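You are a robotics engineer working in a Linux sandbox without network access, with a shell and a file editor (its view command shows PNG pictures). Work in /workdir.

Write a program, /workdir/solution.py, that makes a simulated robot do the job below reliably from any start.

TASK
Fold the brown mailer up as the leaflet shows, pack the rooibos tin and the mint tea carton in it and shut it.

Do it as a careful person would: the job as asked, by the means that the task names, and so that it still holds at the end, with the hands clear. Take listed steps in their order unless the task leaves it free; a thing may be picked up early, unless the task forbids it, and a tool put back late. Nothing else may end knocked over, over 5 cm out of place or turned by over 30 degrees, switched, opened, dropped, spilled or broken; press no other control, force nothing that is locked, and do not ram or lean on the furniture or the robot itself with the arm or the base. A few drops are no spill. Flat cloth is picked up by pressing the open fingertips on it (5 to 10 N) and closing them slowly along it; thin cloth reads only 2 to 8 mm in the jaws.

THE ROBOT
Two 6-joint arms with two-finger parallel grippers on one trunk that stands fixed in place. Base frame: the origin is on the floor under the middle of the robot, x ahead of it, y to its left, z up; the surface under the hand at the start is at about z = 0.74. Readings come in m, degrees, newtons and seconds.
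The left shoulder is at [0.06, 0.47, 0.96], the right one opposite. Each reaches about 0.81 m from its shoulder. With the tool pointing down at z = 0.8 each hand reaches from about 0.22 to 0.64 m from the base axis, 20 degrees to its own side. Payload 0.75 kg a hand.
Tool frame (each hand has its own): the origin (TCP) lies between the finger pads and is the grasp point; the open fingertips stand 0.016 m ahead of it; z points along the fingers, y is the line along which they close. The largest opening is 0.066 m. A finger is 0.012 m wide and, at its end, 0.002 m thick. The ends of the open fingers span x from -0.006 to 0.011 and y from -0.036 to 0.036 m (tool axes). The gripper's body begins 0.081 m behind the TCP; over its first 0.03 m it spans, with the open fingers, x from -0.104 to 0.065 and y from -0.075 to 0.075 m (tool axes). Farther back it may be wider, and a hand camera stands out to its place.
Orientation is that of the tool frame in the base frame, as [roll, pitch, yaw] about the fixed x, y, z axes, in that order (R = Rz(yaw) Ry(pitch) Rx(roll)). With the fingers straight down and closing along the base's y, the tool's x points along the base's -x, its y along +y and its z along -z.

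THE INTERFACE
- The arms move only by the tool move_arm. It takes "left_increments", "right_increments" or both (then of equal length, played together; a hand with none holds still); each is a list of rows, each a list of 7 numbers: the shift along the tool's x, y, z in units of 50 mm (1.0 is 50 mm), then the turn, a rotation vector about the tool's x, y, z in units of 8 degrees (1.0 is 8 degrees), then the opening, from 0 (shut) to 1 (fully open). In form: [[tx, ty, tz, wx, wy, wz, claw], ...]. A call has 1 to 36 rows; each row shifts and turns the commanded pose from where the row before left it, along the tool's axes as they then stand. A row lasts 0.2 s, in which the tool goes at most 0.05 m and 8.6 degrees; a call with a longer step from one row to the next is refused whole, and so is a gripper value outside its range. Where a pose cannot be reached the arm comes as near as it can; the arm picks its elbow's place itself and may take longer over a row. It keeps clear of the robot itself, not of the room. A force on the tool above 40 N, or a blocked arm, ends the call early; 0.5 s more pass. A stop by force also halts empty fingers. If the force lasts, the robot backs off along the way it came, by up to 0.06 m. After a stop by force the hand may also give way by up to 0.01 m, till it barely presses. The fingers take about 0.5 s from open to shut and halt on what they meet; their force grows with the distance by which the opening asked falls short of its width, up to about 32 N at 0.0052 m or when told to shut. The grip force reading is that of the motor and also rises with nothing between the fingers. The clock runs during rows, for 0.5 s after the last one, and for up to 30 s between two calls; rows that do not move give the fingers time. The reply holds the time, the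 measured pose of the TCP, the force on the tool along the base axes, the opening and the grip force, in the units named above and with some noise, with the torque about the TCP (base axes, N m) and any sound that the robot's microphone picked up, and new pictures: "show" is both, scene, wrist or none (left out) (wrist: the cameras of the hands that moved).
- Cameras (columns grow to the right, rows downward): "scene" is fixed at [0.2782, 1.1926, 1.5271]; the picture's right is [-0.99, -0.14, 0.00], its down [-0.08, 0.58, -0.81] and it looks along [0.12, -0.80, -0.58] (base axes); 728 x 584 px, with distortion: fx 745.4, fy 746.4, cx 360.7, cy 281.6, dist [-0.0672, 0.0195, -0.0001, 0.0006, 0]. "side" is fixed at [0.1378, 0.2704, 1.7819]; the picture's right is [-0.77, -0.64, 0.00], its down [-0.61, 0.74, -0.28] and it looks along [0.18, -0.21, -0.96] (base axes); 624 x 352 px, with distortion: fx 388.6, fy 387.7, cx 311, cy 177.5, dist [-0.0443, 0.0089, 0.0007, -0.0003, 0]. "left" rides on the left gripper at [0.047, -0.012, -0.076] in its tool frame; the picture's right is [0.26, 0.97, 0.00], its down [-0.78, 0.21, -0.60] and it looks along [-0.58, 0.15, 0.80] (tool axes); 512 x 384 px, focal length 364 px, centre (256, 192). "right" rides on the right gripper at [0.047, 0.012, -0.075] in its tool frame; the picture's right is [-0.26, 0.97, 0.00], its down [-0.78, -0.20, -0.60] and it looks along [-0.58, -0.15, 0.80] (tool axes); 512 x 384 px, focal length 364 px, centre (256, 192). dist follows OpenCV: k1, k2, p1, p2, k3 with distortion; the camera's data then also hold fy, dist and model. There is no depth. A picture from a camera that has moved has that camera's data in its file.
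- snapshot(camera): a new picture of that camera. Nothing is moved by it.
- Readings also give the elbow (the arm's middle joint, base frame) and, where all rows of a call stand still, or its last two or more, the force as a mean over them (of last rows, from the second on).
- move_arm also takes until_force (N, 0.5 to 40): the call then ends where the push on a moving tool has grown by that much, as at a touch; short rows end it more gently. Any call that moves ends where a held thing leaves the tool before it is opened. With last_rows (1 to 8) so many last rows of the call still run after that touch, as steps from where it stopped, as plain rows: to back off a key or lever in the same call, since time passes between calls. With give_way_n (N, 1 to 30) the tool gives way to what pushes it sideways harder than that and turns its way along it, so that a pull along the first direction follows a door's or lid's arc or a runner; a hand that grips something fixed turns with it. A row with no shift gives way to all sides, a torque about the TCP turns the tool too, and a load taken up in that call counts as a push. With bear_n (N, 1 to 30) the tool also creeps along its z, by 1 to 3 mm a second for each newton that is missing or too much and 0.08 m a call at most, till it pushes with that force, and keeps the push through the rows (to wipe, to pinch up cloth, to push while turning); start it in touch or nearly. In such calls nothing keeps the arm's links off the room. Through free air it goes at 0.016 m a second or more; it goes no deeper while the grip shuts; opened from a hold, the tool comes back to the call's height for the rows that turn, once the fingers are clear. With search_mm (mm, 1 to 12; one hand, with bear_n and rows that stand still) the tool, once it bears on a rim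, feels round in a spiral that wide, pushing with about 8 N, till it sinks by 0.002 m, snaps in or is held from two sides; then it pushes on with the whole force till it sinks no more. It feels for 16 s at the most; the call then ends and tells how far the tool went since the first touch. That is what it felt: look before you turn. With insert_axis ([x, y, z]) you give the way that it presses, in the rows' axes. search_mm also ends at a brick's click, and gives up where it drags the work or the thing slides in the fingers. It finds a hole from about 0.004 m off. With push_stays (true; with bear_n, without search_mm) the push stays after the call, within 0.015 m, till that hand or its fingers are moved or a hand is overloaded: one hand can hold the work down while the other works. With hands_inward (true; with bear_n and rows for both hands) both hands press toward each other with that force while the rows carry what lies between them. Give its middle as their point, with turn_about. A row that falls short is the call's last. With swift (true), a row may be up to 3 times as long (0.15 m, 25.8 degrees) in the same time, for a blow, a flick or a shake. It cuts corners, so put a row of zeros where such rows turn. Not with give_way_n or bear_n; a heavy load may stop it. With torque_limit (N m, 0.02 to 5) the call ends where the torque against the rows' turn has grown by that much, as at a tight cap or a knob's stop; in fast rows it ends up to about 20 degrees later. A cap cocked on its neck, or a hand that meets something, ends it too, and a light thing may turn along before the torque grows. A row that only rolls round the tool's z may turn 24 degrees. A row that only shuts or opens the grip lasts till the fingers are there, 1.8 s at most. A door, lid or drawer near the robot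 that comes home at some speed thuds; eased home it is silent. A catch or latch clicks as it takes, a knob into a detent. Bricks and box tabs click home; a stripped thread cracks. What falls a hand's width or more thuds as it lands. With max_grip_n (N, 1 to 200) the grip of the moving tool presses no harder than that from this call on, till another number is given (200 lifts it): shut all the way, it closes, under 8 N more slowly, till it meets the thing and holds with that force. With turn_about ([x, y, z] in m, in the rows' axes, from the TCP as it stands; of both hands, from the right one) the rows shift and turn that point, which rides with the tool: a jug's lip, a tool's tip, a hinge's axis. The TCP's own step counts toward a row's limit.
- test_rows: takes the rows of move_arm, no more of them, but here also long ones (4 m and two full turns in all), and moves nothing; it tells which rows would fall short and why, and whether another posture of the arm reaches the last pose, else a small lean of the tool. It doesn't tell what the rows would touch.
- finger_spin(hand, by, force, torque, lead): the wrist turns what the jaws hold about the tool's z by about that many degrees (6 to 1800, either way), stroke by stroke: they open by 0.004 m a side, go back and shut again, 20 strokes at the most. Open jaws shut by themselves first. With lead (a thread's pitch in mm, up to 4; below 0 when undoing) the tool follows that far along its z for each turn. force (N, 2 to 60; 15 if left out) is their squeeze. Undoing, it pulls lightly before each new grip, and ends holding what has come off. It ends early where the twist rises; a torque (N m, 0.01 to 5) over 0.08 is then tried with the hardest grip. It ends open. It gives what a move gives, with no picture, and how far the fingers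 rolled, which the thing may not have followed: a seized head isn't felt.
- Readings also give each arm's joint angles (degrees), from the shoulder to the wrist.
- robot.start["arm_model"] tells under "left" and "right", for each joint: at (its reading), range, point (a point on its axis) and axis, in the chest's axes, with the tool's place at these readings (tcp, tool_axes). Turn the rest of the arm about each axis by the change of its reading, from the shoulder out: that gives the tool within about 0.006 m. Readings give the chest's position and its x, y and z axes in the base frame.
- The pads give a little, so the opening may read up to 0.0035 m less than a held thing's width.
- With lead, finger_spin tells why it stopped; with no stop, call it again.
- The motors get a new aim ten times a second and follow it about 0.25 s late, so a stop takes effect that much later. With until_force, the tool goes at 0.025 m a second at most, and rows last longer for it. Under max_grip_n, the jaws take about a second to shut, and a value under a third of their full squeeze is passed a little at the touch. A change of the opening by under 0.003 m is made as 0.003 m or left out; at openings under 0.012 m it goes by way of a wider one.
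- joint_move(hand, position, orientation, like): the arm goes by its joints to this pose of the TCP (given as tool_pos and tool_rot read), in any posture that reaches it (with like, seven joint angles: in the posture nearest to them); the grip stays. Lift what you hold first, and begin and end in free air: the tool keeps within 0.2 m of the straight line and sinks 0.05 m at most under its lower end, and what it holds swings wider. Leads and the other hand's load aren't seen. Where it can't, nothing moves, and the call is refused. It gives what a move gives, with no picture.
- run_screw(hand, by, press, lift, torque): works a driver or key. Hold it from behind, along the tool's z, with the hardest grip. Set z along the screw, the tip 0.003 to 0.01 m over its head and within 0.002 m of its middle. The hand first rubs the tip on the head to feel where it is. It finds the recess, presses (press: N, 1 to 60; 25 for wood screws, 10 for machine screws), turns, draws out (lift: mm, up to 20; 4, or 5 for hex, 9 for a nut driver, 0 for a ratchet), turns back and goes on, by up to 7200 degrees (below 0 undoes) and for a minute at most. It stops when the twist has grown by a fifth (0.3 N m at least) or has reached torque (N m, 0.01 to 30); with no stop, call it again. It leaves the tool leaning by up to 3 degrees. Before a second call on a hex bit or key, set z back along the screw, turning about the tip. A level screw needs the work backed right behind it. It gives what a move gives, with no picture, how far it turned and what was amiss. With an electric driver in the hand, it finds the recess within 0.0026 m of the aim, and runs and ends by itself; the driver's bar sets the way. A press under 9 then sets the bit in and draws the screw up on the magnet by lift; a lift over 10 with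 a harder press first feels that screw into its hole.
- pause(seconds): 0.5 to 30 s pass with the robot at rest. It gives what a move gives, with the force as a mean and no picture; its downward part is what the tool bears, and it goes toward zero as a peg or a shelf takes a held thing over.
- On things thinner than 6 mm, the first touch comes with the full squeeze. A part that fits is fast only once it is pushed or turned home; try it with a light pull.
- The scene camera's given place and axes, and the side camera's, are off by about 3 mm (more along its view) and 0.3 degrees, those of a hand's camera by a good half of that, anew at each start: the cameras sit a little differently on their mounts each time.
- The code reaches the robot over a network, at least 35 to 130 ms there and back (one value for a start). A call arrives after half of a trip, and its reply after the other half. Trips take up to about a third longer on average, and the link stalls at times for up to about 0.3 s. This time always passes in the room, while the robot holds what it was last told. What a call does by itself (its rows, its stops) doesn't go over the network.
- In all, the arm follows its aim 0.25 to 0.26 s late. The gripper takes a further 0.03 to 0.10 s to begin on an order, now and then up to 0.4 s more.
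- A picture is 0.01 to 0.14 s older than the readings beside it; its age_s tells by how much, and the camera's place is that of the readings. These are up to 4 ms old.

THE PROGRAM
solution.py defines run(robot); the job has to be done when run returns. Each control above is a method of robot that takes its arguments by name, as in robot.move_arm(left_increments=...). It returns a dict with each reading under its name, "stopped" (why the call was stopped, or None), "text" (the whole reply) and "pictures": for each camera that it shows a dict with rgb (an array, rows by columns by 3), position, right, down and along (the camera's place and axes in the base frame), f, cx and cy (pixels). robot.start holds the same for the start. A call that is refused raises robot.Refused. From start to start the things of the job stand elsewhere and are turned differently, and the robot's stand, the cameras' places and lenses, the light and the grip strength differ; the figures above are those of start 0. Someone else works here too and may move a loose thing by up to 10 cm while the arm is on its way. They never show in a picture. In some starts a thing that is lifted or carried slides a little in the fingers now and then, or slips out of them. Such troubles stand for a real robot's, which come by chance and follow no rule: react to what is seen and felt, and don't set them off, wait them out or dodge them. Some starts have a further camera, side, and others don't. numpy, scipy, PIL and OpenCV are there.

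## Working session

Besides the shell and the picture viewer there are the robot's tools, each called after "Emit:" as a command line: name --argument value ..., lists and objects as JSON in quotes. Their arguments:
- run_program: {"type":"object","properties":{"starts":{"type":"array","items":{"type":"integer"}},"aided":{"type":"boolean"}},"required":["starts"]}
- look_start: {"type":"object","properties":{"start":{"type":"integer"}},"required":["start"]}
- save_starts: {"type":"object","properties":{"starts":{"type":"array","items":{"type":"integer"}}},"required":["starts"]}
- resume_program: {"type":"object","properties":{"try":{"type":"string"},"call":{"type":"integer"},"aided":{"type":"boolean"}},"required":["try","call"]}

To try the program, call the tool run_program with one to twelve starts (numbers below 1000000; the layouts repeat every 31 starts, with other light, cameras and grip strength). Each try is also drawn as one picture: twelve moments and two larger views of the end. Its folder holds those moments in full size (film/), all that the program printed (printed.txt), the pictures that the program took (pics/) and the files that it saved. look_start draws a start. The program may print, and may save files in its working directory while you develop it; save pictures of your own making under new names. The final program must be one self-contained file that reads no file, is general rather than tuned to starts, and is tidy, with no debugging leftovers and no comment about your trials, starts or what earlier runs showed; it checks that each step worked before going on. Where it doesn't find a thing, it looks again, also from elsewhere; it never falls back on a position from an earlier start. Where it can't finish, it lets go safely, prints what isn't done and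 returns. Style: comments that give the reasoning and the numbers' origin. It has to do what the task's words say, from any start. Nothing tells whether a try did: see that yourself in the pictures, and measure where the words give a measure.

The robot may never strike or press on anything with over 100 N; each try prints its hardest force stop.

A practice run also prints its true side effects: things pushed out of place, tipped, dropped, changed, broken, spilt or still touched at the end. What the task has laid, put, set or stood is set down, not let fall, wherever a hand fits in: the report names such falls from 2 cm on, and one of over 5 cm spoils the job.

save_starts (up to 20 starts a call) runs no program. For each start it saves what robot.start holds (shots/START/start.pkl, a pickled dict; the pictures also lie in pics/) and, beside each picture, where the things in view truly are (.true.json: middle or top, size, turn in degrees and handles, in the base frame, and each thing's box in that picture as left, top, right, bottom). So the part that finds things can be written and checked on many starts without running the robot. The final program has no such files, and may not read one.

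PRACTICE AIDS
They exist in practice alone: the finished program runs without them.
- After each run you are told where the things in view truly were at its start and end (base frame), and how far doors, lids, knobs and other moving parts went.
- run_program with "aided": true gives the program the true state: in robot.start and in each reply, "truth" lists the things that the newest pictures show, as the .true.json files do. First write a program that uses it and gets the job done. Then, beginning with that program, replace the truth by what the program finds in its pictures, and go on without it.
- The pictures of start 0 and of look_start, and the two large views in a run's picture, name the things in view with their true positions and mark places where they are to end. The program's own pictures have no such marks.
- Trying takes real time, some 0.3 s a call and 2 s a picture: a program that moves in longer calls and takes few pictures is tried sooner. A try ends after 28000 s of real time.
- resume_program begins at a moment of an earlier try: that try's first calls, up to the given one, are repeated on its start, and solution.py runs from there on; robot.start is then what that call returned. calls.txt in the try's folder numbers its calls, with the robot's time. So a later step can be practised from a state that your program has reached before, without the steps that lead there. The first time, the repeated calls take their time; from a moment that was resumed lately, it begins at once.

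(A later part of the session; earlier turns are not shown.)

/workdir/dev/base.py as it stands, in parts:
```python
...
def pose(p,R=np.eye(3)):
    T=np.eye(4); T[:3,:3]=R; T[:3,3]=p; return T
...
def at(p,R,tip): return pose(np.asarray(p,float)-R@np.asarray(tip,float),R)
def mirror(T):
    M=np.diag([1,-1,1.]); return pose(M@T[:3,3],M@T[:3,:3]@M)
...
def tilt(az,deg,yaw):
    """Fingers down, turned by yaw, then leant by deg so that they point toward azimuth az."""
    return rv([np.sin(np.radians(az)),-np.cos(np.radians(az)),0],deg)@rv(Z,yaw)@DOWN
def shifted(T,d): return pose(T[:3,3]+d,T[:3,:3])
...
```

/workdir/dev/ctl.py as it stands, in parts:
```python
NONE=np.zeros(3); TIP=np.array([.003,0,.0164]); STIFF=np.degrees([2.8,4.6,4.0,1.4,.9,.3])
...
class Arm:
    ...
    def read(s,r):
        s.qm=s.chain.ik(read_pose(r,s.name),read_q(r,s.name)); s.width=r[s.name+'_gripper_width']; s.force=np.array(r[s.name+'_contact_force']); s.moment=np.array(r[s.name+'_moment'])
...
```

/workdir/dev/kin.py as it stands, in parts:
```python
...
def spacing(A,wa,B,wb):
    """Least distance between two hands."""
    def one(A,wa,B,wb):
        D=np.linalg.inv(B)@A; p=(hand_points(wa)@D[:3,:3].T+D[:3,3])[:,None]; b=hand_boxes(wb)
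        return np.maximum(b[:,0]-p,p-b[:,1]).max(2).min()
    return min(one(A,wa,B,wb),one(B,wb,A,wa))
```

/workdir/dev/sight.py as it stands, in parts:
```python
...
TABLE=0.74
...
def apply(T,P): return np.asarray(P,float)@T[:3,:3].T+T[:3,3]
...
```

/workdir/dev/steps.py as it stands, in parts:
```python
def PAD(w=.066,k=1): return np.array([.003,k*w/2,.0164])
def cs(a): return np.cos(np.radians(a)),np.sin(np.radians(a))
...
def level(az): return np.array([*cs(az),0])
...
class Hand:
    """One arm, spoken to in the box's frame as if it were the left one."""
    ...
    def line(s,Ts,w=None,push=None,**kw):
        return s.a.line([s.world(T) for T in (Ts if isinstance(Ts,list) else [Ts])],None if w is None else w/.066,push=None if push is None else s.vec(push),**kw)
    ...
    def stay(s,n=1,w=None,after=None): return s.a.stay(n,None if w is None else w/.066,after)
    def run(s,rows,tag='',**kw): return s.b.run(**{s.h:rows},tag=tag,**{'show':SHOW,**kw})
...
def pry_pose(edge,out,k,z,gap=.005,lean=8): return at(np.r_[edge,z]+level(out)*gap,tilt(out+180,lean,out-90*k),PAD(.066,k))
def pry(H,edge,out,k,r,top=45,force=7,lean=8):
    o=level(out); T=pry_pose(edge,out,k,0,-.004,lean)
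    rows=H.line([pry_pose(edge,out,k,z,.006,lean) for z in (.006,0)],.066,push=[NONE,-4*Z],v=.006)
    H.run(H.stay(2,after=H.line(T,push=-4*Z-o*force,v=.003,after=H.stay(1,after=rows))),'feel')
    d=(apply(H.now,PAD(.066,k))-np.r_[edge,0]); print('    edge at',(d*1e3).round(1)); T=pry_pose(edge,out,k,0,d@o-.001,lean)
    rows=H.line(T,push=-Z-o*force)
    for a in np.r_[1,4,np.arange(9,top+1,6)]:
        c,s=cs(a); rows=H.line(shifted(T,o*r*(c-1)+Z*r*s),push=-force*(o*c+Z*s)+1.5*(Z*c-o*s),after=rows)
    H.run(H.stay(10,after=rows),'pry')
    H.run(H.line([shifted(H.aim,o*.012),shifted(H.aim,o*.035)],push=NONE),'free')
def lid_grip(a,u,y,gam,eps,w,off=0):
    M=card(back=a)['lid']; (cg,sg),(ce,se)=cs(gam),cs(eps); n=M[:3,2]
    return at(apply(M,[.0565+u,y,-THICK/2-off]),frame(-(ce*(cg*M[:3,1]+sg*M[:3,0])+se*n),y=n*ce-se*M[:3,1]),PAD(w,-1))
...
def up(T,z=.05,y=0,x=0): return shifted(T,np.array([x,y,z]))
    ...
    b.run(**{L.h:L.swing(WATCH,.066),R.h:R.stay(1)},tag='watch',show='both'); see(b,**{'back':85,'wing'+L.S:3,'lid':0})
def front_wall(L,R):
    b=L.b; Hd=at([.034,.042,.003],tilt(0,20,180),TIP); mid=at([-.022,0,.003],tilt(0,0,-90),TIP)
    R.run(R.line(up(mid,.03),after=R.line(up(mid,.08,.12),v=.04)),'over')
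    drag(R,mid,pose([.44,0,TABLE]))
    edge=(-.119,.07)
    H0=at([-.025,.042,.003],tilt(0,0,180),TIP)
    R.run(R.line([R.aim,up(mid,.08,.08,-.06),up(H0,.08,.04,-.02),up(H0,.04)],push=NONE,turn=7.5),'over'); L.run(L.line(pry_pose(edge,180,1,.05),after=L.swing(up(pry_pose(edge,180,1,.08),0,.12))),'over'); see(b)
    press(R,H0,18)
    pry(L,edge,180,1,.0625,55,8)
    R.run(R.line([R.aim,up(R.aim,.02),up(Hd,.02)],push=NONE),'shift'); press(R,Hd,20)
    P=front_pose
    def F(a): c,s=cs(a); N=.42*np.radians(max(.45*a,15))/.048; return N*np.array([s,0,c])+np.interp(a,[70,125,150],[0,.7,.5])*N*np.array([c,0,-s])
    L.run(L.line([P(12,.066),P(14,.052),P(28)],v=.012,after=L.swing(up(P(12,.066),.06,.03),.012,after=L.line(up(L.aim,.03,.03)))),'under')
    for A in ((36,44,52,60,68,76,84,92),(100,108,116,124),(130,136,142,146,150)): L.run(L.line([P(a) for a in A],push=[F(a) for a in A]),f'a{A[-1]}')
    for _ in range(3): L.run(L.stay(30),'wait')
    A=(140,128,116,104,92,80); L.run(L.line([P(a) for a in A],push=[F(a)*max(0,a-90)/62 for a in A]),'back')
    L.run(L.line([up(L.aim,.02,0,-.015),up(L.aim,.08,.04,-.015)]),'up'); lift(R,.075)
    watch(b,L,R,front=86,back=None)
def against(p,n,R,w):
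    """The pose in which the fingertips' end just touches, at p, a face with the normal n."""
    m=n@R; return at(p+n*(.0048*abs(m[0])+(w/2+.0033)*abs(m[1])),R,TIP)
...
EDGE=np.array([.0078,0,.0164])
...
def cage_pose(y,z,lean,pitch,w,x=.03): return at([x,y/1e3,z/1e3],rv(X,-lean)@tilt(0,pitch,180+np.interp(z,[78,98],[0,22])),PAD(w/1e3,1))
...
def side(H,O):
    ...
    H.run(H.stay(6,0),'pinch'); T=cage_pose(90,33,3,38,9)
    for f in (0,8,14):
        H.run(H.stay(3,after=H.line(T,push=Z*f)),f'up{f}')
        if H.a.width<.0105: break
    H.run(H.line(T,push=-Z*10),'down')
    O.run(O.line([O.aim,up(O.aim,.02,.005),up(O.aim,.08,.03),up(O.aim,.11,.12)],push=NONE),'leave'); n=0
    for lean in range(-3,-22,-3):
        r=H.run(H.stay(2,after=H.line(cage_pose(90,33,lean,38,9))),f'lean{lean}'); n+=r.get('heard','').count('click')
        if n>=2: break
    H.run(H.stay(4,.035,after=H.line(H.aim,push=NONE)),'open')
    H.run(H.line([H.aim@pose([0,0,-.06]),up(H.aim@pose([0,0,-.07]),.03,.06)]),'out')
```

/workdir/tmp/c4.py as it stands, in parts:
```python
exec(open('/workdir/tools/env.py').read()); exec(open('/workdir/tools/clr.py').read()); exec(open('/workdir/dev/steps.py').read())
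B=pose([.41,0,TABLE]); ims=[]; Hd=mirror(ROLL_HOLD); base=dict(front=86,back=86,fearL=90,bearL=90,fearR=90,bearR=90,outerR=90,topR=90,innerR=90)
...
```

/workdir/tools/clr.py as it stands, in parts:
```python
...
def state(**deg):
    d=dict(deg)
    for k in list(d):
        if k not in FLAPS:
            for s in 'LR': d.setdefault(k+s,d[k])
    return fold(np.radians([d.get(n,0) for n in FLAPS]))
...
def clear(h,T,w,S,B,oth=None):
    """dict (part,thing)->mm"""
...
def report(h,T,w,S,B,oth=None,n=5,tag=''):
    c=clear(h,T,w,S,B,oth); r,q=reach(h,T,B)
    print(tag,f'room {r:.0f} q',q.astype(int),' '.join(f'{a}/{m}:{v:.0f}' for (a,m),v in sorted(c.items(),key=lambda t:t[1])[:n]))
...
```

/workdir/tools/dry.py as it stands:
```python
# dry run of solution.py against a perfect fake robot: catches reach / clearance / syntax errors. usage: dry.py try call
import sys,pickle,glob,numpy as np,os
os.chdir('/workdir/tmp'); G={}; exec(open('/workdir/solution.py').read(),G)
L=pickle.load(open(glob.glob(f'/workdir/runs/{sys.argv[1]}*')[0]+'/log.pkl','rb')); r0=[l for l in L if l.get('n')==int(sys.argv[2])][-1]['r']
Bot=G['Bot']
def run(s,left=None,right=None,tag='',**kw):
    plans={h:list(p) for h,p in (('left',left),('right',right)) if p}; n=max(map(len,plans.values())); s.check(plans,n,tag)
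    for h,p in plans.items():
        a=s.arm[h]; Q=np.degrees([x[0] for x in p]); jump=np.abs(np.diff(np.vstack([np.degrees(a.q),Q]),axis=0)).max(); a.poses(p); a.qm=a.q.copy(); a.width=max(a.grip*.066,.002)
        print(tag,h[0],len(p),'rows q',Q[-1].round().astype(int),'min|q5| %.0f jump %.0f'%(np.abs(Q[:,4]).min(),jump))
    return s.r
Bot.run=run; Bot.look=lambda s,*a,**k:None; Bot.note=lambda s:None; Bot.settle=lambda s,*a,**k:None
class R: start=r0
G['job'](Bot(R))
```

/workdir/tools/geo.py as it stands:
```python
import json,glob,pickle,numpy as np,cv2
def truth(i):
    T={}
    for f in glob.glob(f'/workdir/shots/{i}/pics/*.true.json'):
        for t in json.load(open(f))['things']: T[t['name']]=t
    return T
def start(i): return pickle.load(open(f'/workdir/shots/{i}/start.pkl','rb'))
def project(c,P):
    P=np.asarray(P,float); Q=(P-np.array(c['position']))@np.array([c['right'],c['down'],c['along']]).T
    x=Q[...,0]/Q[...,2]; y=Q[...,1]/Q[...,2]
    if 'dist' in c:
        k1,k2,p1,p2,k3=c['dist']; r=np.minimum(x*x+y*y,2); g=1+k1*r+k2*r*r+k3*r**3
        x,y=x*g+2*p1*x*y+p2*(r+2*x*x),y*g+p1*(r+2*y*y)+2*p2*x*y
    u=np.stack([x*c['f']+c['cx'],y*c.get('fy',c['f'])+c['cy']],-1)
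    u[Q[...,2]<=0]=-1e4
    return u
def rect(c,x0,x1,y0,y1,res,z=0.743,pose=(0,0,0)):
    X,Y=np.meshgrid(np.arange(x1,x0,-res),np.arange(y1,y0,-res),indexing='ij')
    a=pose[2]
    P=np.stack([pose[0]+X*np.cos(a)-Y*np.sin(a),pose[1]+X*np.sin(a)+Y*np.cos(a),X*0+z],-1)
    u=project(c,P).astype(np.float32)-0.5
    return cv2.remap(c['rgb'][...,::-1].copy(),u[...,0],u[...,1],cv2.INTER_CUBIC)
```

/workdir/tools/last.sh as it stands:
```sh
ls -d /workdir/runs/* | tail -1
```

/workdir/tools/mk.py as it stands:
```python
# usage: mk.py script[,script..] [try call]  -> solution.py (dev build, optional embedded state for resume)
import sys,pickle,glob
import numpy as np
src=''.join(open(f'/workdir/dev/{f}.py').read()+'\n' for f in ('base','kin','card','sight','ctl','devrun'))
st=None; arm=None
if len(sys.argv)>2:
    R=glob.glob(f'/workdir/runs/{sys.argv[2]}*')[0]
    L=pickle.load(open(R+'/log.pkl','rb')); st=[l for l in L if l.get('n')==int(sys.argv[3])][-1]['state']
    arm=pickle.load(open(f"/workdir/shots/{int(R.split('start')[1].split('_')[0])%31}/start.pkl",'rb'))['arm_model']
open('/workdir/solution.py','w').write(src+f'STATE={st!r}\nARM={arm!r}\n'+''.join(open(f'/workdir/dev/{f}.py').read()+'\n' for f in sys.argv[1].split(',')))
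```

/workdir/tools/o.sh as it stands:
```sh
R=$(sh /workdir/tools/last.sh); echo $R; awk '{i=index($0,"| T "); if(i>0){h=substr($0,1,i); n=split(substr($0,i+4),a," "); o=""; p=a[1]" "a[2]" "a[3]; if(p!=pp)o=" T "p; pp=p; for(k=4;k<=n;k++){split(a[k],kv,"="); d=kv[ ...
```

```bash
cd /workdir; sed -i 's/H0=at(\[-.025,.042,.003\],tilt(0,0,180),TIP)/H0=at([-.008,.048,.003],tilt(0,4,180),TIP)/; s/press(R,H0,18)/press(R,H0,20)/; s/edge=(-.119,.07)/edge=(-.119,.067)/' dev/steps.py; python3 tools/mk.py steps,e25 044 32; python3 tools/dry.py 044 32 | grep -v "rows q" | head -30
```

```text
    est back=89 lid=-3 wingL=4
    edge at [4. 0. 0.]
   CLOSE pry: hands 1
    est front=86 back=89 lid=-3 wingL=4
    est front=86 back=89 lid=-3 wingL=4
    lever -0.03
    est front=86 back=89 lid=-3 fearL=98 bearL=98 wingL=4
    lever -0.01
    est front=86 back=84 lid=-3 fearL=98 bearL=98 wingL=4 fearR=98 bearR=98
    edge at [-0. -4.  0.]
    est front=86 back=84 lid=-3 fearL=98 bearL=98 wingL=4 fearR=98 bearR=98 topR=5 innerR=14
   CLOSE roll6: hands 6
    est front=86 back=84 lid=-3 fearL=98 bearL=98 wingL=4 fearR=90 bearR=90 outerR=90 topR=90 innerR=90
    est front=86 back=84 lid=-3 fearL=98 bearL=98 wingL=4 fearR=90 bearR=90 outerR=90 topR=90 innerR=90
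    edge at [-0. -4.  0.]
    est front=86 back=84 lid=-3 fearL=98 bearL=98 wingL=4 topL=5 innerL=14 fearR=90 bearR=90 outerR=90 topR=90 innerR=90
   CLOSE roll6: hands 6
    est front=86 back=84 lid=-3 fearL=90 bearL=90 wingL=4 outerL=90 topL=90 innerL=90 fearR=90 bearR=90 outerR=90 topR=90 innerR=90
```

Emit:
resume_program --try "044_start18" --call 32 --aided true

```text
start 18: the program ran to its end; ended at 467 s after 124 calls; force stops 0; side effects: none; picture: runs/059_start18/film.png
truly, at the start (base frame, m): brown mailer middle [0.304, -0.007, 0.741], turned -88.0 degrees; rooibos tin middle [0.378, 0.31, 0.749], turned -57.0 degrees; brown mailer inside top [0.308, -0.006, 0.743], turned -88.0 degrees; mint tea carton middle [0.396, -0.294, 0.749], turned 32.0 degrees; brown mailer right back ear middle [0.396, -0.123, 0.741], turned to 0.0 degrees (shut 90.0, open 0.0); brown mailer right wall top middle [0.311, -0.171, 0.741], turned to 0.0 degrees (shut 90.0, open 0.0); brown mailer right inner wall middle [0.312, -0.206, 0.741], turned to 0.0 degrees (shut 90.0, open 0.0); brown mailer right outer wall middle [0.31, -0.137, 0.741], turned to -0.0 degrees (shut 90.0, open 0.0); brown mailer right lid wing middle [0.483, -0.11, 0.741], turned to 0.0 degrees (shut 90.0, open 0.0); brown mailer right front ear middle [0.223, -0.13, 0.741], turned to -0.0 degrees (shut 90.0, open 0.0); brown mailer left inner wall middle [0.296, 0.192, 0.741], turned to 0.0 degrees (shut 90.0, open 0.0); brown mailer back wall middle [0.392, -0.003, 0.741], turned to -0.0 degrees (shut 90.0, open 0.0); brown mailer left wall top middle [0.298, 0.158, 0.741], turned to 0.0 degrees (shut 90.0, open 0.0); brown mailer left back ear middle [0.386,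 0.117, 0.741], turned to 0.0 degrees (shut 90.0, open 0.0); brown mailer left outer wall middle [0.299, 0.123, 0.741], turned to -0.0 degrees (shut 90.0, open 0.0); brown mailer lid middle [0.479, 0.0, 0.741], turned to -0.0 degrees (shut 90.0, open 0.0)
truly, at the end (base frame, m): brown mailer middle [0.407, -0.002, 0.741], turned -90.0 degrees; rooibos tin middle [0.378, 0.31, 0.749], turned -57.0 degrees; brown mailer inside top [0.411, -0.002, 0.743], turned -90.0 degrees; mint tea carton middle [0.404, -0.282, 0.749], turned 32.0 degrees; brown mailer right lid wing middle [0.467, -0.113, 0.86], turned to -0.1 degrees (shut 90.0, open 0.0); brown mailer left lid wing middle [0.468, 0.108, 0.86], turned to 2.5 degrees (shut 90.0, open 0.0); brown mailer right wall top middle [0.406, -0.097, 0.805], turned to 81.7 degrees (shut 90.0, open 0.0); brown mailer left wall top middle [0.408, 0.093, 0.805], turned to 80.1 degrees (shut 90.0, open 0.0); brown mailer right outer wall middle [0.406, -0.101, 0.773], turned to 89.6 degrees (shut 90.0, open 0.0); brown mailer left outer wall middle [0.408, 0.096, 0.773], turned to 89.6 degrees (shut 90.0, open 0.0); brown mailer right inner wall middle [0.406, -0.094, 0.775], turned to 97.6 degrees (shut 90.0, open 0.0); brown mailer right back ear middle [0.438, -0.098, 0.772], turned to 89.5 degrees (shut 90.0, open 0.0); brown mailer left inner wall middle [0.408, 0.089, 0.775], turned to 99.1 degrees (shut 90.0, open 0.0); brown mailer left back ear middle [0.44, 0.093, 0.772], turned to 89.5 degrees (shut 90.0, open 0.0); brown mailer left front ear middle [0.321, 0.118, 0.742], turned to 1.3 degrees (shut 90.0, open 0.0); brown mailer right front ear middle [0.319, -0.121, 0.742], turned to 1.2 degrees (shut 90.0, open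 0.0)
truly, parts that move: brown mailer right back ear turns from 90 (shut) to 0 (open) degrees: 0 at the start, -16.8 to 172 on the way, 89.5 at the end; brown mailer right wall top turns from 90 (shut) to 0 (open) degrees: 0 at the start, -0.5 to 98.2 on the way, 81.7 at the end; brown mailer right inner wall turns from 90 (shut) to 0 (open) degrees: 0 at the start, -0.1 to 111.1 on the way, 97.6 at the end; brown mailer right outer wall turns from 90 (shut) to 0 (open) degrees: -0 at the start, -0 to 91.4 on the way, 89.6 at the end; brown mailer right lid wing turns from 90 (shut) to 0 (open) degrees: 0 at the start, -0.1 to 0.2 on the way, -0.1 at the end; brown mailer right front ear turns from 90 (shut) to 0 (open) degrees: -0 at the start, -0 to 2.4 on the way, 1.2 at the end; brown mailer left inner wall turns from 90 (shut) to 0 (open) degrees: 0 at the start, -0.1 to 109.1 on the way, 99.1 at the end; brown mailer back wall turns from 90 (shut) to 0 (open) degrees: -0 at the start, -0.1 to 149.6 on the way, 88.6 at the end
```

```bash
cd /workdir; sh tools/o.sh 200 150 | grep -v "^    look\|sweep\|behind\| over \| out \|wait"
```

```text
/workdir/runs/059_start18
#34 press r -22 1 19 e 0 -2 -1 F 1 1 19 w66 |
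#35 drag r 113 25 18 e 1 -1 -1 F -16 -12 12 w66 | 
    est back=89 lid=-3 wingL=4
#38 press r -11 -51 18 e 1 -3 -1 F 6 5 22 w66 |
#39 feel l -87 70 20 e -3 0 -1 F -21 16 12 w66 |
    edge at [ 1.2  1.1 -1.1]
   CLOSE pry: hands 2
#40 pry l -51 74 66 e 12 4 -3 F -6 8 2 w66 | T 441 1 -2
#41 free l -95 70 70 e 3 0 0 F 7 -10 -3 w66 |
#42 shift r 27 -43 39 e 2 -1 2 F 2 2 4 w66 |
#43 press r 26 -44 18 e 1 -2 1 F 12 14 20 w66 |
#44 under l -107 70 36 e 4 0 1 F 1 1 -6 w12 | T 440 1 -2
#45 a92 l -61 80 62 e 9 6 -1 F 0 -2 3 w12 |
#46 a124 l -42 83 44 e 1 8 -13 F -4 6 4 w12 |
#47 a150 l -33 82 24 e -7 7 -19 F -5 6 3 w12 |
#51 back l -77 72 61 e 3 -1 0 F -3 7 3 w12 |
#52 up l -93 113 140 e 2 0 -1 F 3 -8 -4 w12 |
#53 lift r 26 -41 93 e 0 1 1 F 0 2 -6 w66 | wingL=3
#54 watch l 1 249 119 e 1 -1 -1 F -8 2 1 w66 | #54 watch r 0 -251 119 e 0 -1 -1 F 9 3 -3 w66 |
    est front=77 back=81 lid=-3 wingL=4
#55 come r -13 -20 53 e 2 0 3 F 1 2 4 w66 | back=80
#56 press r -15 -21 18 e 0 -1 -1 F 9 9 19 w66 |
#57 drag r -45 -23 19 e -2 -3 0 F 14 10 7 w66 | 
#58 off l 27 250 120 e 0 -1 0 F 10 -4 -4 w66 | #58 off r -11 -20 40 e 4 0 1 F 2 2 -6 w66 | T 408 -1 0
    est front=77 back=81 lid=-3 wingL=4
#59 press r -14 -22 19 e 1 -2 -1 F -1 -1 20 w66 |
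    lever 0.72
#60 level r -16 -24 19 e -1 -4 -1 F 8 14 11 w65 | 
    lever -0.62
#61 level r -16 -24 19 e -1 -4 -1 F -9 -13 23 w66 | 
#66 pinch l -56 91 50 e 2 0 0 F 6 -3 -5 w0 |
#72 pinch l 55 94 46 e -2 -1 0 F -12 8 8 w4 | back=86 bearL=172
#74 watch l 1 249 119 e 1 -1 -1 F 8 -2 -4 w66 |
#75 leave r 0 -250 120 e 0 0 0 F 10 3 -4 w66 |
#76 watch l -1 249 120 e -1 -1 0 F 5 -2 -3 w66 | #76 watch r 0 -250 120 e 0 0 0 F 8 3 -4 w66 |
    est front=78 back=87 lid=-3 fearL=98 bearL=95 wingL=4
#77 come l -13 19 49 e 2 -1 0 F 2 -2 3 w66 |
#78 press l -13 20 18 e 2 0 -2 F 11 -15 26 w66 |
    lever 0.04
#83 pinch r -58 -93 49 e -1 -1 -1 F 6 3 -8 w0 |
#89 pinch r 55 -95 47 e -2 0 0 F -10 -6 7 w3 | back=88 bearR=172
#91 watch r -1 -250 119 e -1 0 -1 F 10 3 -4 w66 |
#92 lift l -12 17 41 e 3 -3 2 F 3 -4 -5 w66 |
#93 shift l -5 46 39 e 3 1 0 F 8 -11 -5 w0 |
#94 press l -6 48 18 e 2 2 -1 F 10 -13 22 w0 |
    est front=78 back=84 lid=-3 fearL=98 bearL=95 wingL=4 fearR=98 bearR=98
#96 feel r -16 -197 20 e -1 -2 -1 F -6 -13 10 w66 | T 406 -1 0
    edge at [-1.6 -1.3 -0.7]
#97 pry r -16 -160 80 e -1 6 3 F 0 -1 -4 w66 | T 407 1 0 back=86 innerR=17
#98 free r -15 -201 78 e 0 0 1 F 8 6 -3 w66 |
    est front=78 back=84 lid=-3 fearL=98 bearL=95 wingL=4 fearR=97 bearR=98 topR=3 innerR=13
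#99 under r -2 -236 22 e 3 -4 3 F -12 -12 14 w0 |
#100 raise3 r -10 -158 98 e 0 -1 0 F -6 -5 5 w0 | innerR=35 outerR=47 topR=10
#101 raise5 r -9 -107 94 e 1 0 3 F -6 -4 6 w62 | innerR=25 outerR=88 topR=6
#102 raise6 r -9 -100 90 e 1 0 4 F -6 -8 9 w62 | bearR=109 innerR=32 outerR=91 topR=13
#103 ridge6 r -10 -95 81 e 0 3 -1 F -2 -3 10 w62 | bearR=107 innerR=39 topR=50
#104 ridge10 r -10 -93 78 e 0 3 -3 F -4 -4 15 w61 | innerR=24 topR=71
#105 ridge14 r -10 -92 76 e 0 3 -4 F -3 -8 18 w61 | innerR=12 topR=88
#106 ridge18 r -10 -92 76 e 0 2 -3 F -5 -10 28 w62 | T 407 2 0 innerR=8 topR=90
#108 off r -12 -187 114 e -2 1 1 F 6 2 -9 w62 | bearR=99 innerR=19 outerR=52 topR=51
#109 cage r 11 -165 96 e 0 1 1 F -6 -5 2 w66 | T 406 2 0
#110 roll3 r 20 -99 68 e 0 0 3 F -6 -8 5 w66 | innerR=28 outerR=73 topR=81
#111 roll4 r 20 -84 69 e 1 -1 2 F -6 -7 4 w46 | innerR=30 outerR=83 topR=77
   CLOSE roll6: hands 4
#112 roll6 r 19 -84 48 e 1 3 5 F -4 -7 6 w33 | bearR=90 innerR=44 outerR=89 topR=98
   CLOSE centre: hands 7
#113 centre r 17 -88 47 e 0 4 5 F -3 -4 4 w34 | innerR=52
   CLOSE pinch: hands 7
#114 pinch r 16 -88 47 e -1 4 4 F -6 -4 5 w18 | innerR=66 topR=96
   CLOSE up0: hands 7
#115 up0 r 16 -88 47 e -2 7 3 F -4 -1 0 w18 |
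   CLOSE up8: hands 7
#116 up8 r 16 -88 48 e -2 7 4 F -1 4 -13 w18 | innerR=68 topR=94
   CLOSE up14: hands 7
#117 up14 r 20 -90 52 e 3 5 8 F 0 4 -15 w10 | T 408 3 1 innerR=109 topR=70
   CLOSE down: hands 7
#118 down r 19 -91 50 e 1 4 6 F 7 11 17 w8 | T 408 2 1 innerR=111
   CLOSE leave: hands 7
#119 leave l -4 163 129 e 1 -1 0 F 7 -7 -4 w0 | TILT2 fearR=2 innerR=108 topR=72
#120 lean-3 r 19 -91 50 e 1 3 5 F 0 -4 14 w8 | T 407 2 1 innerR=105 topR=75
#121 lean-6 r 18 -90 49 e 1 3 5 F -1 -6 14 w9 | innerR=102 topR=78
#122 lean-9 r 19 -90 49 e 1 3 5 F -2 -5 12 w10 |   ODD {'heard': 'click, click'}
T 407 2 1 back=86 bearL=98 bearR=90 innerR=99 outerR=90 topR=81 wingL=3
#123 open r 19 -90 52 e 1 2 8 F -1 -2 -3 w35 | innerR=98 topR=82
#125 watch l 0 249 121 e 0 -1 1 F 8 -4 -4 w66 | #125 watch r -1 -251 121 e -1 -1 1 F 10 4 -3 w66 |
    est front=87 back=88 lid=-3 fearL=102 bearL=95 wingL=4 fearR=99 bearR=87 outerR=91 topR=112 innerR=74
#126 come r -9 -47 50 e -1 -1 1 F 2 0 3 w0 |
#127 press r -8 -50 18 e 0 -4 -1 F 2 3 12 w0 | T 407 1 1
    est front=87 back=88 lid=-3 fearL=102 bearL=95 wingL=4 fearR=99 bearR=87 outerR=91 topR=112 innerR=74
#129 feel l -13 197 20 e 2 2 -1 F -11 18 13 w66 | T 406 0 1
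    edge at [ 1.3 -1.4 -0.4]
#130 pry l -13 160 78 e 2 -5 1 F -1 3 -3 w66 | T 406 -2 0 innerL=49 outerL=3 topL=14
#131 free l -13 198 77 e 2 -2 0 F 8 -6 -3 w66 | innerL=23 topL=2
    est front=87 back=88 lid=-3 fearL=101 bearL=95 wingL=4 topL=6 innerL=18 fearR=99 bearR=87 outerR=91 topR=112 innerR=74
#132 under l -5 230 19 e 1 -2 0 F -6 2 5 w0 |
#133 raise3 l -8 157 97 e 2 0 0 F -6 4 4 w0 | innerL=40 outerL=45 topL=11
#134 raise5 l -8 105 93 e 2 -1 2 F -6 4 8 w63 | innerL=30 outerL=89 topL=6
#135 raise6 l -7 100 89 e 3 -1 3 F -7 7 8 w63 | bearL=101 innerL=40 outerL=91 topL=15
#136 ridge6 l -9 94 80 e 1 -3 -2 F -6 4 12 w63 | bearL=103 innerL=43 topL=50
#137 ridge10 l -9 93 79 e 1 -4 -3 F -7 6 14 w62 | innerL=26 topL=69
#138 ridge14 l -9 92 76 e 1 -3 -4 F -2 10 19 w62 | innerL=21 topL=90
#139 ridge18 l -9 92 76 e 1 -2 -3 F -6 11 27 w62 |
#141 off l -10 187 115 e 0 -1 1 F 6 -2 -8 w62 | innerL=24 outerL=52
#142 cage l 12 166 95 e 1 0 0 F -6 5 3 w66 | bearL=99 topL=53
#143 roll3 l 22 99 67 e 2 -1 2 F -5 7 4 w66 | innerL=32 outerL=72 topL=79
#144 roll4 l 22 85 68 e 3 1 1 F -4 9 5 w46 | innerL=35 outerL=83 topL=74
   CLOSE roll6: hands 5
#145 roll6 l 20 85 47 e 2 -2 3 F -4 6 5 w29 | bearL=90 innerL=50 outerL=89 topL=97
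   CLOSE centre: hands 8
#146 centre l 19 89 45 e 1 -3 2 F -3 5 4 w33 | innerL=55
   CLOSE pinch: hands 8
#147 pinch l 18 89 45 e 0 -3 2 F 3 -6 6 w18 | innerL=66
   CLOSE up0: hands 8
#148 up0 l 16 89 45 e -1 -6 1 F -4 3 1 w18 | T 405 -2 1 innerL=68 topL=95
   CLOSE up8: hands 8
#149 up8 l 20 92 49 e 2 -3 5 F -2 -1 -9 w9 | T 407 -2 0 innerL=109 topL=71
   CLOSE down: hands 8
#150 down l 20 93 49 e 3 -3 5 F 5 -9 16 w8 |
   CLOSE leave: hands 8
#151 leave r -7 -165 129 e -1 -1 0 F 9 6 -3 w0 | TILT2 fearL=2 innerL=106 topL=75
#152 lean-3 l 20 92 48 e 3 -2 4 F -3 6 14 w8 | innerL=103 topL=78
#153 lean-6 l 20 91 48 e 3 -2 4 F -2 6 13 w9 |   ODD {'heard': 'click, click'}
T 407 -2 0 back=87 bearL=90 innerL=100 innerR=98 outerL=90 outerR=90 topL=80 topR=82 wingL=2
#154 open l 20 91 51 e 3 -3 6 F 1 0 -5 w35 | innerL=99 topL=80
#156 watch l 1 251 121 e 1 1 1 F 8 -3 -4 w66 | #156 watch r -1 -250 121 e -1 0 1 F 8 2 -5 w66 |
    est front=88 back=89 lid=-3 fearL=100 bearL=96 wingL=4 outerL=90 topL=80 innerL=97 fearR=101 bearR=87 outerR=91 topR=114 innerR=73
```

```bash
cd /workdir
cat > dev/e29.py <<'EOF'
def job(b):
    H=Hand(b,'left'); edge,out,k,r,force,lean=(-.119,.067),180,1,.0625,8,8; o=level(out)
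    d=(apply(H.now,PAD(.066,k))-np.r_[edge,0]); T=pry_pose(edge,out,k,0,d@o-.001,lean)
    H.run(H.stay(2,after=H.line(T,push=-Z-o*force)),'a0'); print((apply(H.now,PAD(.066,k))*1e3).round(1),H.a.width)
    for a in (1,4,9,15,21,27,33):
        c,s=cs(a); H.run(H.stay(2,after=H.line(shifted(T,o*r*(c-1)+Z*r*s),push=-force*(o*c+Z*s)+1.5*(Z*c-o*s))),f'a{a}');print((apply(H.now,PAD(.066,k))*1e3).round(1),H.a.width)
EOF
python3 tools/mk.py steps,e29 059 39
```

```text
(no output)
```

Emit:
resume_program --try "059_start18" --call 39 --aided true

```text
start 18: the program ran to its end; ended at 149 s after 8 calls; force stops 0; side effects: mailer is still touched; picture: runs/060_start18/film.png
truly, at the start (base frame, m): brown mailer middle [0.304, -0.007, 0.741], turned -88.0 degrees; rooibos tin middle [0.378, 0.31, 0.749], turned -57.0 degrees; brown mailer inside top [0.308, -0.006, 0.743], turned -88.0 degrees; mint tea carton middle [0.396, -0.294, 0.749], turned 32.0 degrees; brown mailer right back ear middle [0.396, -0.123, 0.741], turned to 0.0 degrees (shut 90.0, open 0.0); brown mailer right wall top middle [0.311, -0.171, 0.741], turned to 0.0 degrees (shut 90.0, open 0.0); brown mailer right inner wall middle [0.312, -0.206, 0.741], turned to 0.0 degrees (shut 90.0, open 0.0); brown mailer right outer wall middle [0.31, -0.137, 0.741], turned to -0.0 degrees (shut 90.0, open 0.0); brown mailer right lid wing middle [0.483, -0.11, 0.741], turned to 0.0 degrees (shut 90.0, open 0.0); brown mailer right front ear middle [0.223, -0.13, 0.741], turned to -0.0 degrees (shut 90.0, open 0.0); brown mailer left inner wall middle [0.296, 0.192, 0.741], turned to 0.0 degrees (shut 90.0, open 0.0); brown mailer back wall middle [0.392, -0.003, 0.741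], turned to -0.0 degrees (shut 90.0, open 0.0); brown mailer left wall top middle [0.298, 0.158, 0.741], turned to 0.0 degrees (shut 90.0, open 0.0); brown mailer left back ear middle [0.386, 0.117, 0.741], turned to 0.0 degrees (shut 90.0, open 0.0); brown mailer left outer wall middle [0.299, 0.123, 0.741], turned to -0.0 degrees (shut 90.0, open 0.0); brown mailer lid middle [0.479, 0.0, 0.741], turned to -0.0 degrees (shut 90.0, open 0.0)
truly, at the end (base frame, m): brown mailer middle [0.442, 0.001, 0.741], turned -92.0 degrees; rooibos tin middle [0.378, 0.31, 0.749], turned -57.0 degrees; brown mailer inside top [0.446, 0.0, 0.743], turned -92.0 degrees; mint tea carton middle [0.396, -0.294, 0.749], turned 32.0 degrees; brown mailer left front ear middle [0.36, 0.124, 0.745], turned to 1.1 degrees (shut 90.0, open 0.0); brown mailer right outer wall middle [0.437, -0.129, 0.742], turned to 0.0 degrees (shut 90.0, open 0.0); brown mailer back wall middle [0.502, -0.002, 0.773], turned to 82.7 degrees (shut 90.0, open 0.0); brown mailer front wall middle [0.354, 0.004, 0.745], turned to 6.0 degrees (shut 90.0, open 0.0); brown mailer right front ear middle [0.351, -0.116, 0.745], turned to 0.0 degrees (shut 90.0, open 0.0); brown mailer right back ear middle [0.504, -0.121, 0.77], turned to -16.6 degrees (shut 90.0, open 0.0); brown mailer left outer wall middle [0.447, 0.13, 0.742], turned to 0.1 degrees (shut 90.0, open 0.0); brown mailer right wall top middle [0.435, -0.164, 0.742], turned to 0.0 degrees (shut 90.0, open 0.0); brown mailer left wall top middle [0.448, 0.165, 0.742], turned to 0.0 degrees (shut 90.0, open 0.0); brown mailer lid middle [0.514, -0.002, 0.858], turned to -0.9 degrees (shut 90.0, open 0.0); brown mailer right lid wing middle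 [0.51, -0.113, 0.859], turned to 0.2 degrees (shut 90.0, open 0.0); brown mailer right inner wall middle [0.434, -0.198, 0.742], turned to -0.1 degrees (shut 90.0, open 0.0)
truly, parts that move: brown mailer right back ear turns from 90 (shut) to 0 (open) degrees: 0 at the start, -16.8 to 0 on the way, -16.6 at the end; brown mailer right wall top turns from 90 (shut) to 0 (open) degrees: 0 at the start, 0 to 0 on the way, 0 at the end; brown mailer right inner wall turns from 90 (shut) to 0 (open) degrees: 0 at the start, -0.1 to 0 on the way, -0.1 at the end; brown mailer right outer wall turns from 90 (shut) to 0 (open) degrees: -0 at the start, -0 to 0.1 on the way, 0 at the end; brown mailer right lid wing turns from 90 (shut) to 0 (open) degrees: 0 at the start, 0 to 0.2 on the way, 0.2 at the end; brown mailer right front ear turns from 90 (shut) to 0 (open) degrees: -0 at the start, -0 to -0 on the way, 0 at the end; brown mailer left inner wall turns from 90 (shut) to 0 (open) degrees: 0 at the start, 0 to 0 on the way, 0 at the end; brown mailer back wall turns from 90 (shut) to 0 (open) degrees: -0 at the start, -0 to 88.8 on the way, 82.7 at the end
```

```bash
cd /workdir; sh tools/o.sh 200 150; python3 tools/pics.py 40:l,42:l,43:l,44:l,45:l,46:l 3 .8
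```

```text
/workdir/runs/060_start18
#40 a0 l -87 70 20 e 0 0 -1 F -6 -2 0 w66 | T 438 3 -1 back=83 bearR=-17
[-117.4   67.7   -1. ] 0.066
#41 a1 l -85 70 21 e 2 0 -1 F -11 9 -6 w66 | T 440 2 -1
[-114.9   67.6   -0.4] 0.066
#42 a4 l -84 70 21 e 2 0 -4 F -10 5 -7 w66 |
[-114.7   67.6    0.3] 0.066
#43 a9 l -84 70 25 e 2 0 -6 F -8 2 -8 w66 | T 440 1 -1 front=5
[-114.1   67.7    4.1] 0.066
#44 a15 l -82 70 32 e 3 0 -5 F -10 2 -9 w66 | T 441 1 -2 front=11
[-111.9   67.8   10.9] 0.066
   CLOSE a21: hands 6
#45 a21 l -80 71 36 e 2 1 -7 F -10 1 -9 w66 | front=14
[-110.6   68.1   15.1] 0.066
   CLOSE a27: hands 3
#46 a27 l -78 71 42 e 2 1 -7 F -9 1 -9 w66 | T 442 1 -2 front=21
[-108.1   68.2   21.5] 0.066
   CLOSE a33: hands 2
#47 a33 l -63 74 56 e 13 4 1 F 0 -1 -4 w66 | front=6
[-93.3  70.4  34.6] 0.0658
```

View /workdir/tmp/v.png

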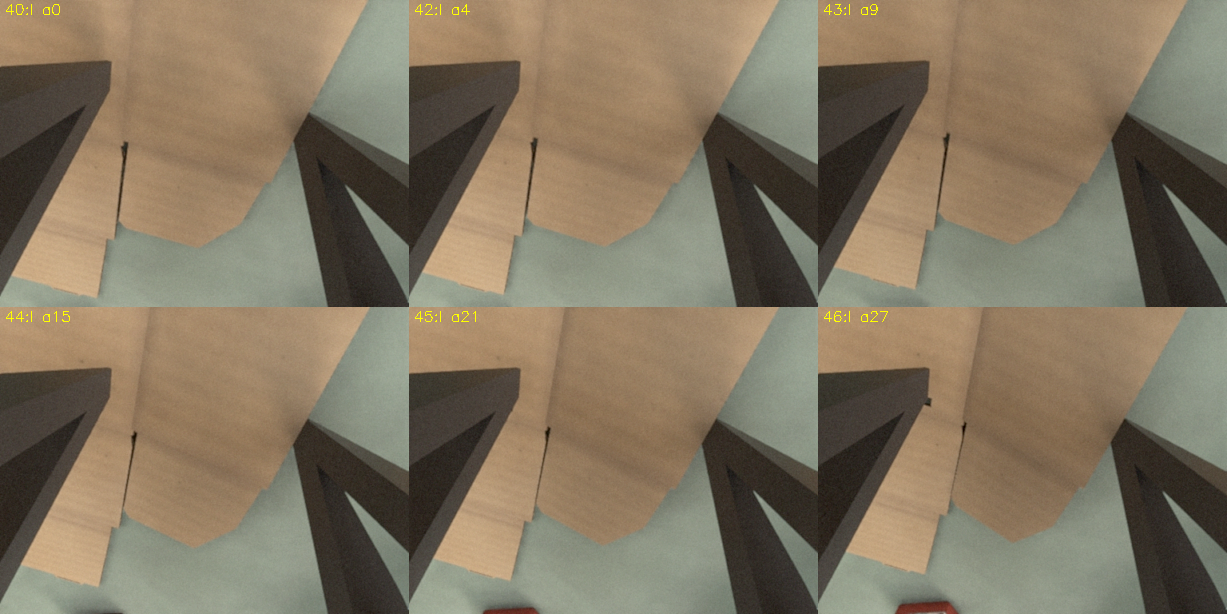

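```bash
cd /workdir; python3 - <<'EOF'
s=open('dev/steps.py').read()
old=s[s.index("def pry(H,edge"):s.index("def lid_grip")]
new='''def pry(H,edge,out,k,r,top=45,force=7,lean=8,a0=0,lift=1.5):
    o=level(out); T=pry_pose(edge,out,k,0,-.004,lean)
    rows=H.line([pry_pose(edge,out,k,z,.006,lean) for z in (.006,0)],.066,push=[NONE,-4*Z],v=.006)
    H.run(H.stay(2,after=H.line(T,push=-4*Z-o*force,v=.003,after=H.stay(1,after=rows))),'feel')
    d=(apply(H.now,PAD(.066,k))-np.r_[edge,0]); print('    edge at',(d*1e3).round(1)); T=pry_pose(edge,out,k,0,d@o-.001,lean)
    rows=H.line(T,push=-Z-o*force); c0,s0=cs(a0)
    for a in a0+np.r_[1,4,np.arange(9,top-a0+1,6)]:
        c,s=cs(a); rows=H.line(shifted(T,o*r*(c-c0)+Z*r*(s-s0)),push=-force*(o*c+Z*s)+np.interp(a-a0,[0,15],[1.5,lift])*(Z*c-o*s),after=rows)
    H.run(H.stay(10,after=rows),'pry')
    H.run(H.line([shifted(H.aim,o*.012),shifted(H.aim,o*.035)],push=NONE),'free')
'''
s=s.replace(old,new)
s=s.replace("    pry(L,edge,180,1,.0625,55,8)\n","    pry(L,edge,180,1,.0625,27,9,lift=4); L.run(L.line(pry_pose(edge,180,1,.01,.02)),'down'); pry(L,edge,180,1,.0625,57,8,14,6,4)\n")
s=s.replace("""        if n>=2: break
""","""        if n>=2: break
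    H.run(H.stay(2,after=H.line(cage_pose(90,33,lean-9,38,9),turn=3)),'home')
""")
open('dev/steps.py','w').write(s)
s=open('dev/steps.py').read()
a=s.index("    R.run(R.line(up(mid,.03)"); c=s.index("    pry(L,edge,180,1,.0625,27")
open('dev/e29.py','w').write(s[s.index("def front_wall"):a]+"    edge=(-.119,.067)\n"+s[c:s.index("def against")]+'''def job(b):
    front_wall(Hand(b,'left'),Hand(b,'right'))
''')
EOF
python3 tools/mk.py steps,e29 059 38
```

```text
(no output)
```

Emit:
resume_program --try "059_start18" --call 38 --aided true

```text
start 18: the program ran to its end; ended at 201 s after 20 calls; force stops 0; side effects: none; picture: runs/061_start18/film.png
truly, at the start (base frame, m): brown mailer middle [0.304, -0.007, 0.741], turned -88.0 degrees; rooibos tin middle [0.378, 0.31, 0.749], turned -57.0 degrees; brown mailer inside top [0.308, -0.006, 0.743], turned -88.0 degrees; mint tea carton middle [0.396, -0.294, 0.749], turned 32.0 degrees; brown mailer right back ear middle [0.396, -0.123, 0.741], turned to 0.0 degrees (shut 90.0, open 0.0); brown mailer right wall top middle [0.311, -0.171, 0.741], turned to 0.0 degrees (shut 90.0, open 0.0); brown mailer right inner wall middle [0.312, -0.206, 0.741], turned to 0.0 degrees (shut 90.0, open 0.0); brown mailer right outer wall middle [0.31, -0.137, 0.741], turned to -0.0 degrees (shut 90.0, open 0.0); brown mailer right lid wing middle [0.483, -0.11, 0.741], turned to 0.0 degrees (shut 90.0, open 0.0); brown mailer right front ear middle [0.223, -0.13, 0.741], turned to -0.0 degrees (shut 90.0, open 0.0); brown mailer left inner wall middle [0.296, 0.192, 0.741], turned to 0.0 degrees (shut 90.0, open 0.0); brown mailer back wall middle [0.392, -0.003, 0.741], turned to -0.0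 degrees (shut 90.0, open 0.0); brown mailer left wall top middle [0.298, 0.158, 0.741], turned to 0.0 degrees (shut 90.0, open 0.0); brown mailer left back ear middle [0.386, 0.117, 0.741], turned to 0.0 degrees (shut 90.0, open 0.0); brown mailer left outer wall middle [0.299, 0.123, 0.741], turned to -0.0 degrees (shut 90.0, open 0.0); brown mailer lid middle [0.479, 0.0, 0.741], turned to -0.0 degrees (shut 90.0, open 0.0)
truly, at the end (base frame, m): brown mailer middle [0.446, -0.005, 0.741], turned -95.0 degrees; rooibos tin middle [0.378, 0.31, 0.749], turned -57.0 degrees; brown mailer inside top [0.45, -0.005, 0.743], turned -95.0 degrees; mint tea carton middle [0.396, -0.294, 0.749], turned 32.0 degrees; brown mailer right inner wall middle [0.427, -0.203, 0.742], turned to -0.1 degrees (shut 90.0, open 0.0); brown mailer left inner wall middle [0.464, 0.194, 0.742], turned to 0.0 degrees (shut 90.0, open 0.0); brown mailer right wall top middle [0.43, -0.169, 0.742], turned to -0.1 degrees (shut 90.0, open 0.0); brown mailer right lid wing middle [0.513, -0.122, 0.858], turned to -0.2 degrees (shut 90.0, open 0.0); brown mailer left wall top middle [0.461, 0.159, 0.742], turned to -0.0 degrees (shut 90.0, open 0.0); brown mailer right back ear middle [0.503, -0.13, 0.77], turned to -16.6 degrees (shut 90.0, open 0.0); brown mailer right outer wall middle [0.433, -0.134, 0.742], turned to 0.5 degrees (shut 90.0, open 0.0); brown mailer left outer wall middle [0.458, 0.125, 0.742], turned to 0.2 degrees (shut 90.0, open 0.0); brown mailer left lid wing middle [0.533, 0.098, 0.858], turned to 2.9 degrees (shut 90.0, open 0.0); brown mailer left front ear middle [0.371, 0.123, 0.742], turned to 1.0 degrees (shut 90.0, open 0.0); brown mailer left back ear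 middle [0.525, 0.107, 0.77], turned to -16.6 degrees (shut 90.0, open 0.0); brown mailer right front ear middle [0.348, -0.116, 0.742], turned to 0.0 degrees (shut 90.0, open 0.0)
truly, parts that move: brown mailer right back ear turns from 90 (shut) to 0 (open) degrees: 0 at the start, -16.8 to 0 on the way, -16.6 at the end; brown mailer right wall top turns from 90 (shut) to 0 (open) degrees: 0 at the start, -0.1 to 0 on the way, -0.1 at the end; brown mailer right inner wall turns from 90 (shut) to 0 (open) degrees: 0 at the start, -0.1 to 0 on the way, -0.1 at the end; brown mailer right outer wall turns from 90 (shut) to 0 (open) degrees: -0 at the start, -0 to 0.8 on the way, 0.5 at the end; brown mailer right lid wing turns from 90 (shut) to 0 (open) degrees: 0 at the start, -0.2 to 0.2 on the way, -0.2 at the end; brown mailer right front ear turns from 90 (shut) to 0 (open) degrees: -0 at the start, -0 to -0 on the way, 0 at the end; brown mailer left inner wall turns from 90 (shut) to 0 (open) degrees: 0 at the start, 0 to 0 on the way, 0 at the end; brown mailer back wall turns from 90 (shut) to 0 (open) degrees: -0 at the start, -0 to 88.8 on the way, 82.3 at the end
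```

```bash
cd /workdir; sh tools/o.sh 200 150
```

```text
/workdir/runs/061_start18
#39 feel l -86 70 19 e -2 0 -1 F -18 9 12 w66 | T 438 3 -1 back=83 bearR=-17
    edge at [ 2.2  0.8 -1.2]
   CLOSE pry: hands 2
#40 pry l -59 70 57 e 20 0 8 F 0 0 -5 w66 | T 443 -1 -3
#41 free l -111 70 49 e 3 0 0 F 6 -9 -4 w66 |
#42 down l -105 70 31 e 3 0 0 F -5 7 3 w66 |
#43 feel l -81 71 23 e 5 1 -1 F -15 12 9 w66 |
    edge at [ 9.6  0.7 -0.7]
   CLOSE pry: hands 2
#44 pry l -39 75 67 e 14 5 -3 F -6 8 2 w66 | T 447 -3 -6 bearL=-17 wingL=3
#45 free l -84 69 70 e 3 -1 0 F 7 -10 -4 w66 |
#46 shift r 26 -44 39 e 0 -2 1 F 2 3 3 w66 |
#47 press r 26 -42 18 e 0 0 1 F 15 16 21 w66 |
#48 under l -106 68 36 e 4 -2 1 F -1 0 -5 w12 | T 446 -3 -6
#49 a92 l -61 80 63 e 10 6 0 F 0 -2 3 w12 |
#50 a124 l -43 82 44 e 0 7 -14 F -5 6 4 w12 |
#51 a150 l -33 81 23 e -6 6 -20 F -5 4 5 w12 |
#52 wait l -32 80 23 e -5 5 -20 F -3 2 4 w12 | T 446 -4 -6
#53 wait l -32 80 22 e -5 5 -21 F -1 2 4 w12 |
#54 wait l -31 81 22 e -5 6 -21 F -3 3 2 w12 |
#55 back l -77 72 60 e 3 -1 -1 F -3 7 3 w12 |
#56 up l -93 113 140 e 3 0 -2 F 4 -8 -4 w12 |
#57 lift r 26 -41 93 e 1 1 1 F 3 5 -6 w66 |
#58 watch l 1 249 118 e 1 -1 -2 F -9 2 1 w66 | #58 watch r 0 -250 120 e 0 0 0 F 10 3 -3 w66 | T 446 -5 -5
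    look [(244, 482), (198, 464)] [444.9  -6.5  -5.6]
    est front=72 back=80 lid=-3 wingL=4
```

```bash
cd /workdir
cat > tmp/c5.py <<'EOF'
exec(open('/workdir/tools/env.py').read()); exec(open('/workdir/tools/clr.py').read()); exec(open('/workdir/dev/steps.py').read())
B=pose([.44,0,TABLE]); ims=[]; S=state(back=88)
for py,x,y,lean,w in ((.03,-.03,.02,45,.03),(.03,-.03,.01,50,.03),(.035,-.03,.02,48,.03),(.035,-.03,.015,52,.03),(.04,-.03,.02,45,.03)):
    T=pry_pose((-.119,py),180,1,0); H0=mirror(at([x,y,.003],tilt(-90,lean,-90),EDGE))
    print(py,x,y,lean,[round(spacing(shifted(T,np.array(d)),.066,H0,w)*1e3) for d in ((0,0,0),(.008,0,.03),(.018,0,.044),(.03,0,.052))],[round(min(v for (a,m),v in clear('right',H0,w,S,B,(shifted(T,np.array(d)),.066)).items() if m=='other')) for d in ((0,0,0),(.008,0,.03),(.018,0,.044),(.03,0,.052))]); report('right',H0,w,S,B,n=9)
EOF
python3 tmp/c5.py
```

```text
0.03 -0.03 0.02 45 [15, 13, 3, -8] [18, 13, 3, -8]
 room 23 q [  41   47   91   75   34 -112] f+/base:0 f-/base:0 f+/table:3 f-/table:3 f+/front:7 rail/back:10 rail/bearR:10 rail/lid:10 rail/wingR:11
0.03 -0.03 0.01 50 [14, 13, 3, -8] [18, 13, 3, -8]
 room 22 q [  41   48   91   85   36 -121] f+/base:0 f-/base:0 f+/table:3 f-/table:3 f+/front:6 rail/back:10 rail/bearR:10 rail/lid:10 rail/wingR:11
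0.035 -0.03 0.02 48 [22, 14, 4, -4] [24, 15, 5, -4]
 room 23 q [  40   47   92   82   35 -119] f+/base:0 f-/base:0 f+/table:3 f-/table:3 f+/front:7 rail/bearR:10 rail/back:10 rail/lid:10 rail/wingR:10
0.035 -0.03 0.015 52 [22, 15, 5, 2] [24, 15, 5, 2]
 room 22 q [  40   48   92   90   37 -126] f+/base:0 f-/base:0 f+/table:3 f-/table:3 f+/front:6 rail/back:9 rail/bearR:9 rail/lid:10 rail/wingR:11
0.04 -0.03 0.02 45 [22, 14, 4, -7] [24, 14, 4, -7]
 room 23 q [  41   47   91   75   34 -112] f+/base:0 f-/base:0 f+/table:3 f-/table:3 f+/front:7 rail/back:10 rail/bearR:10 rail/lid:10 rail/wingR:11
```

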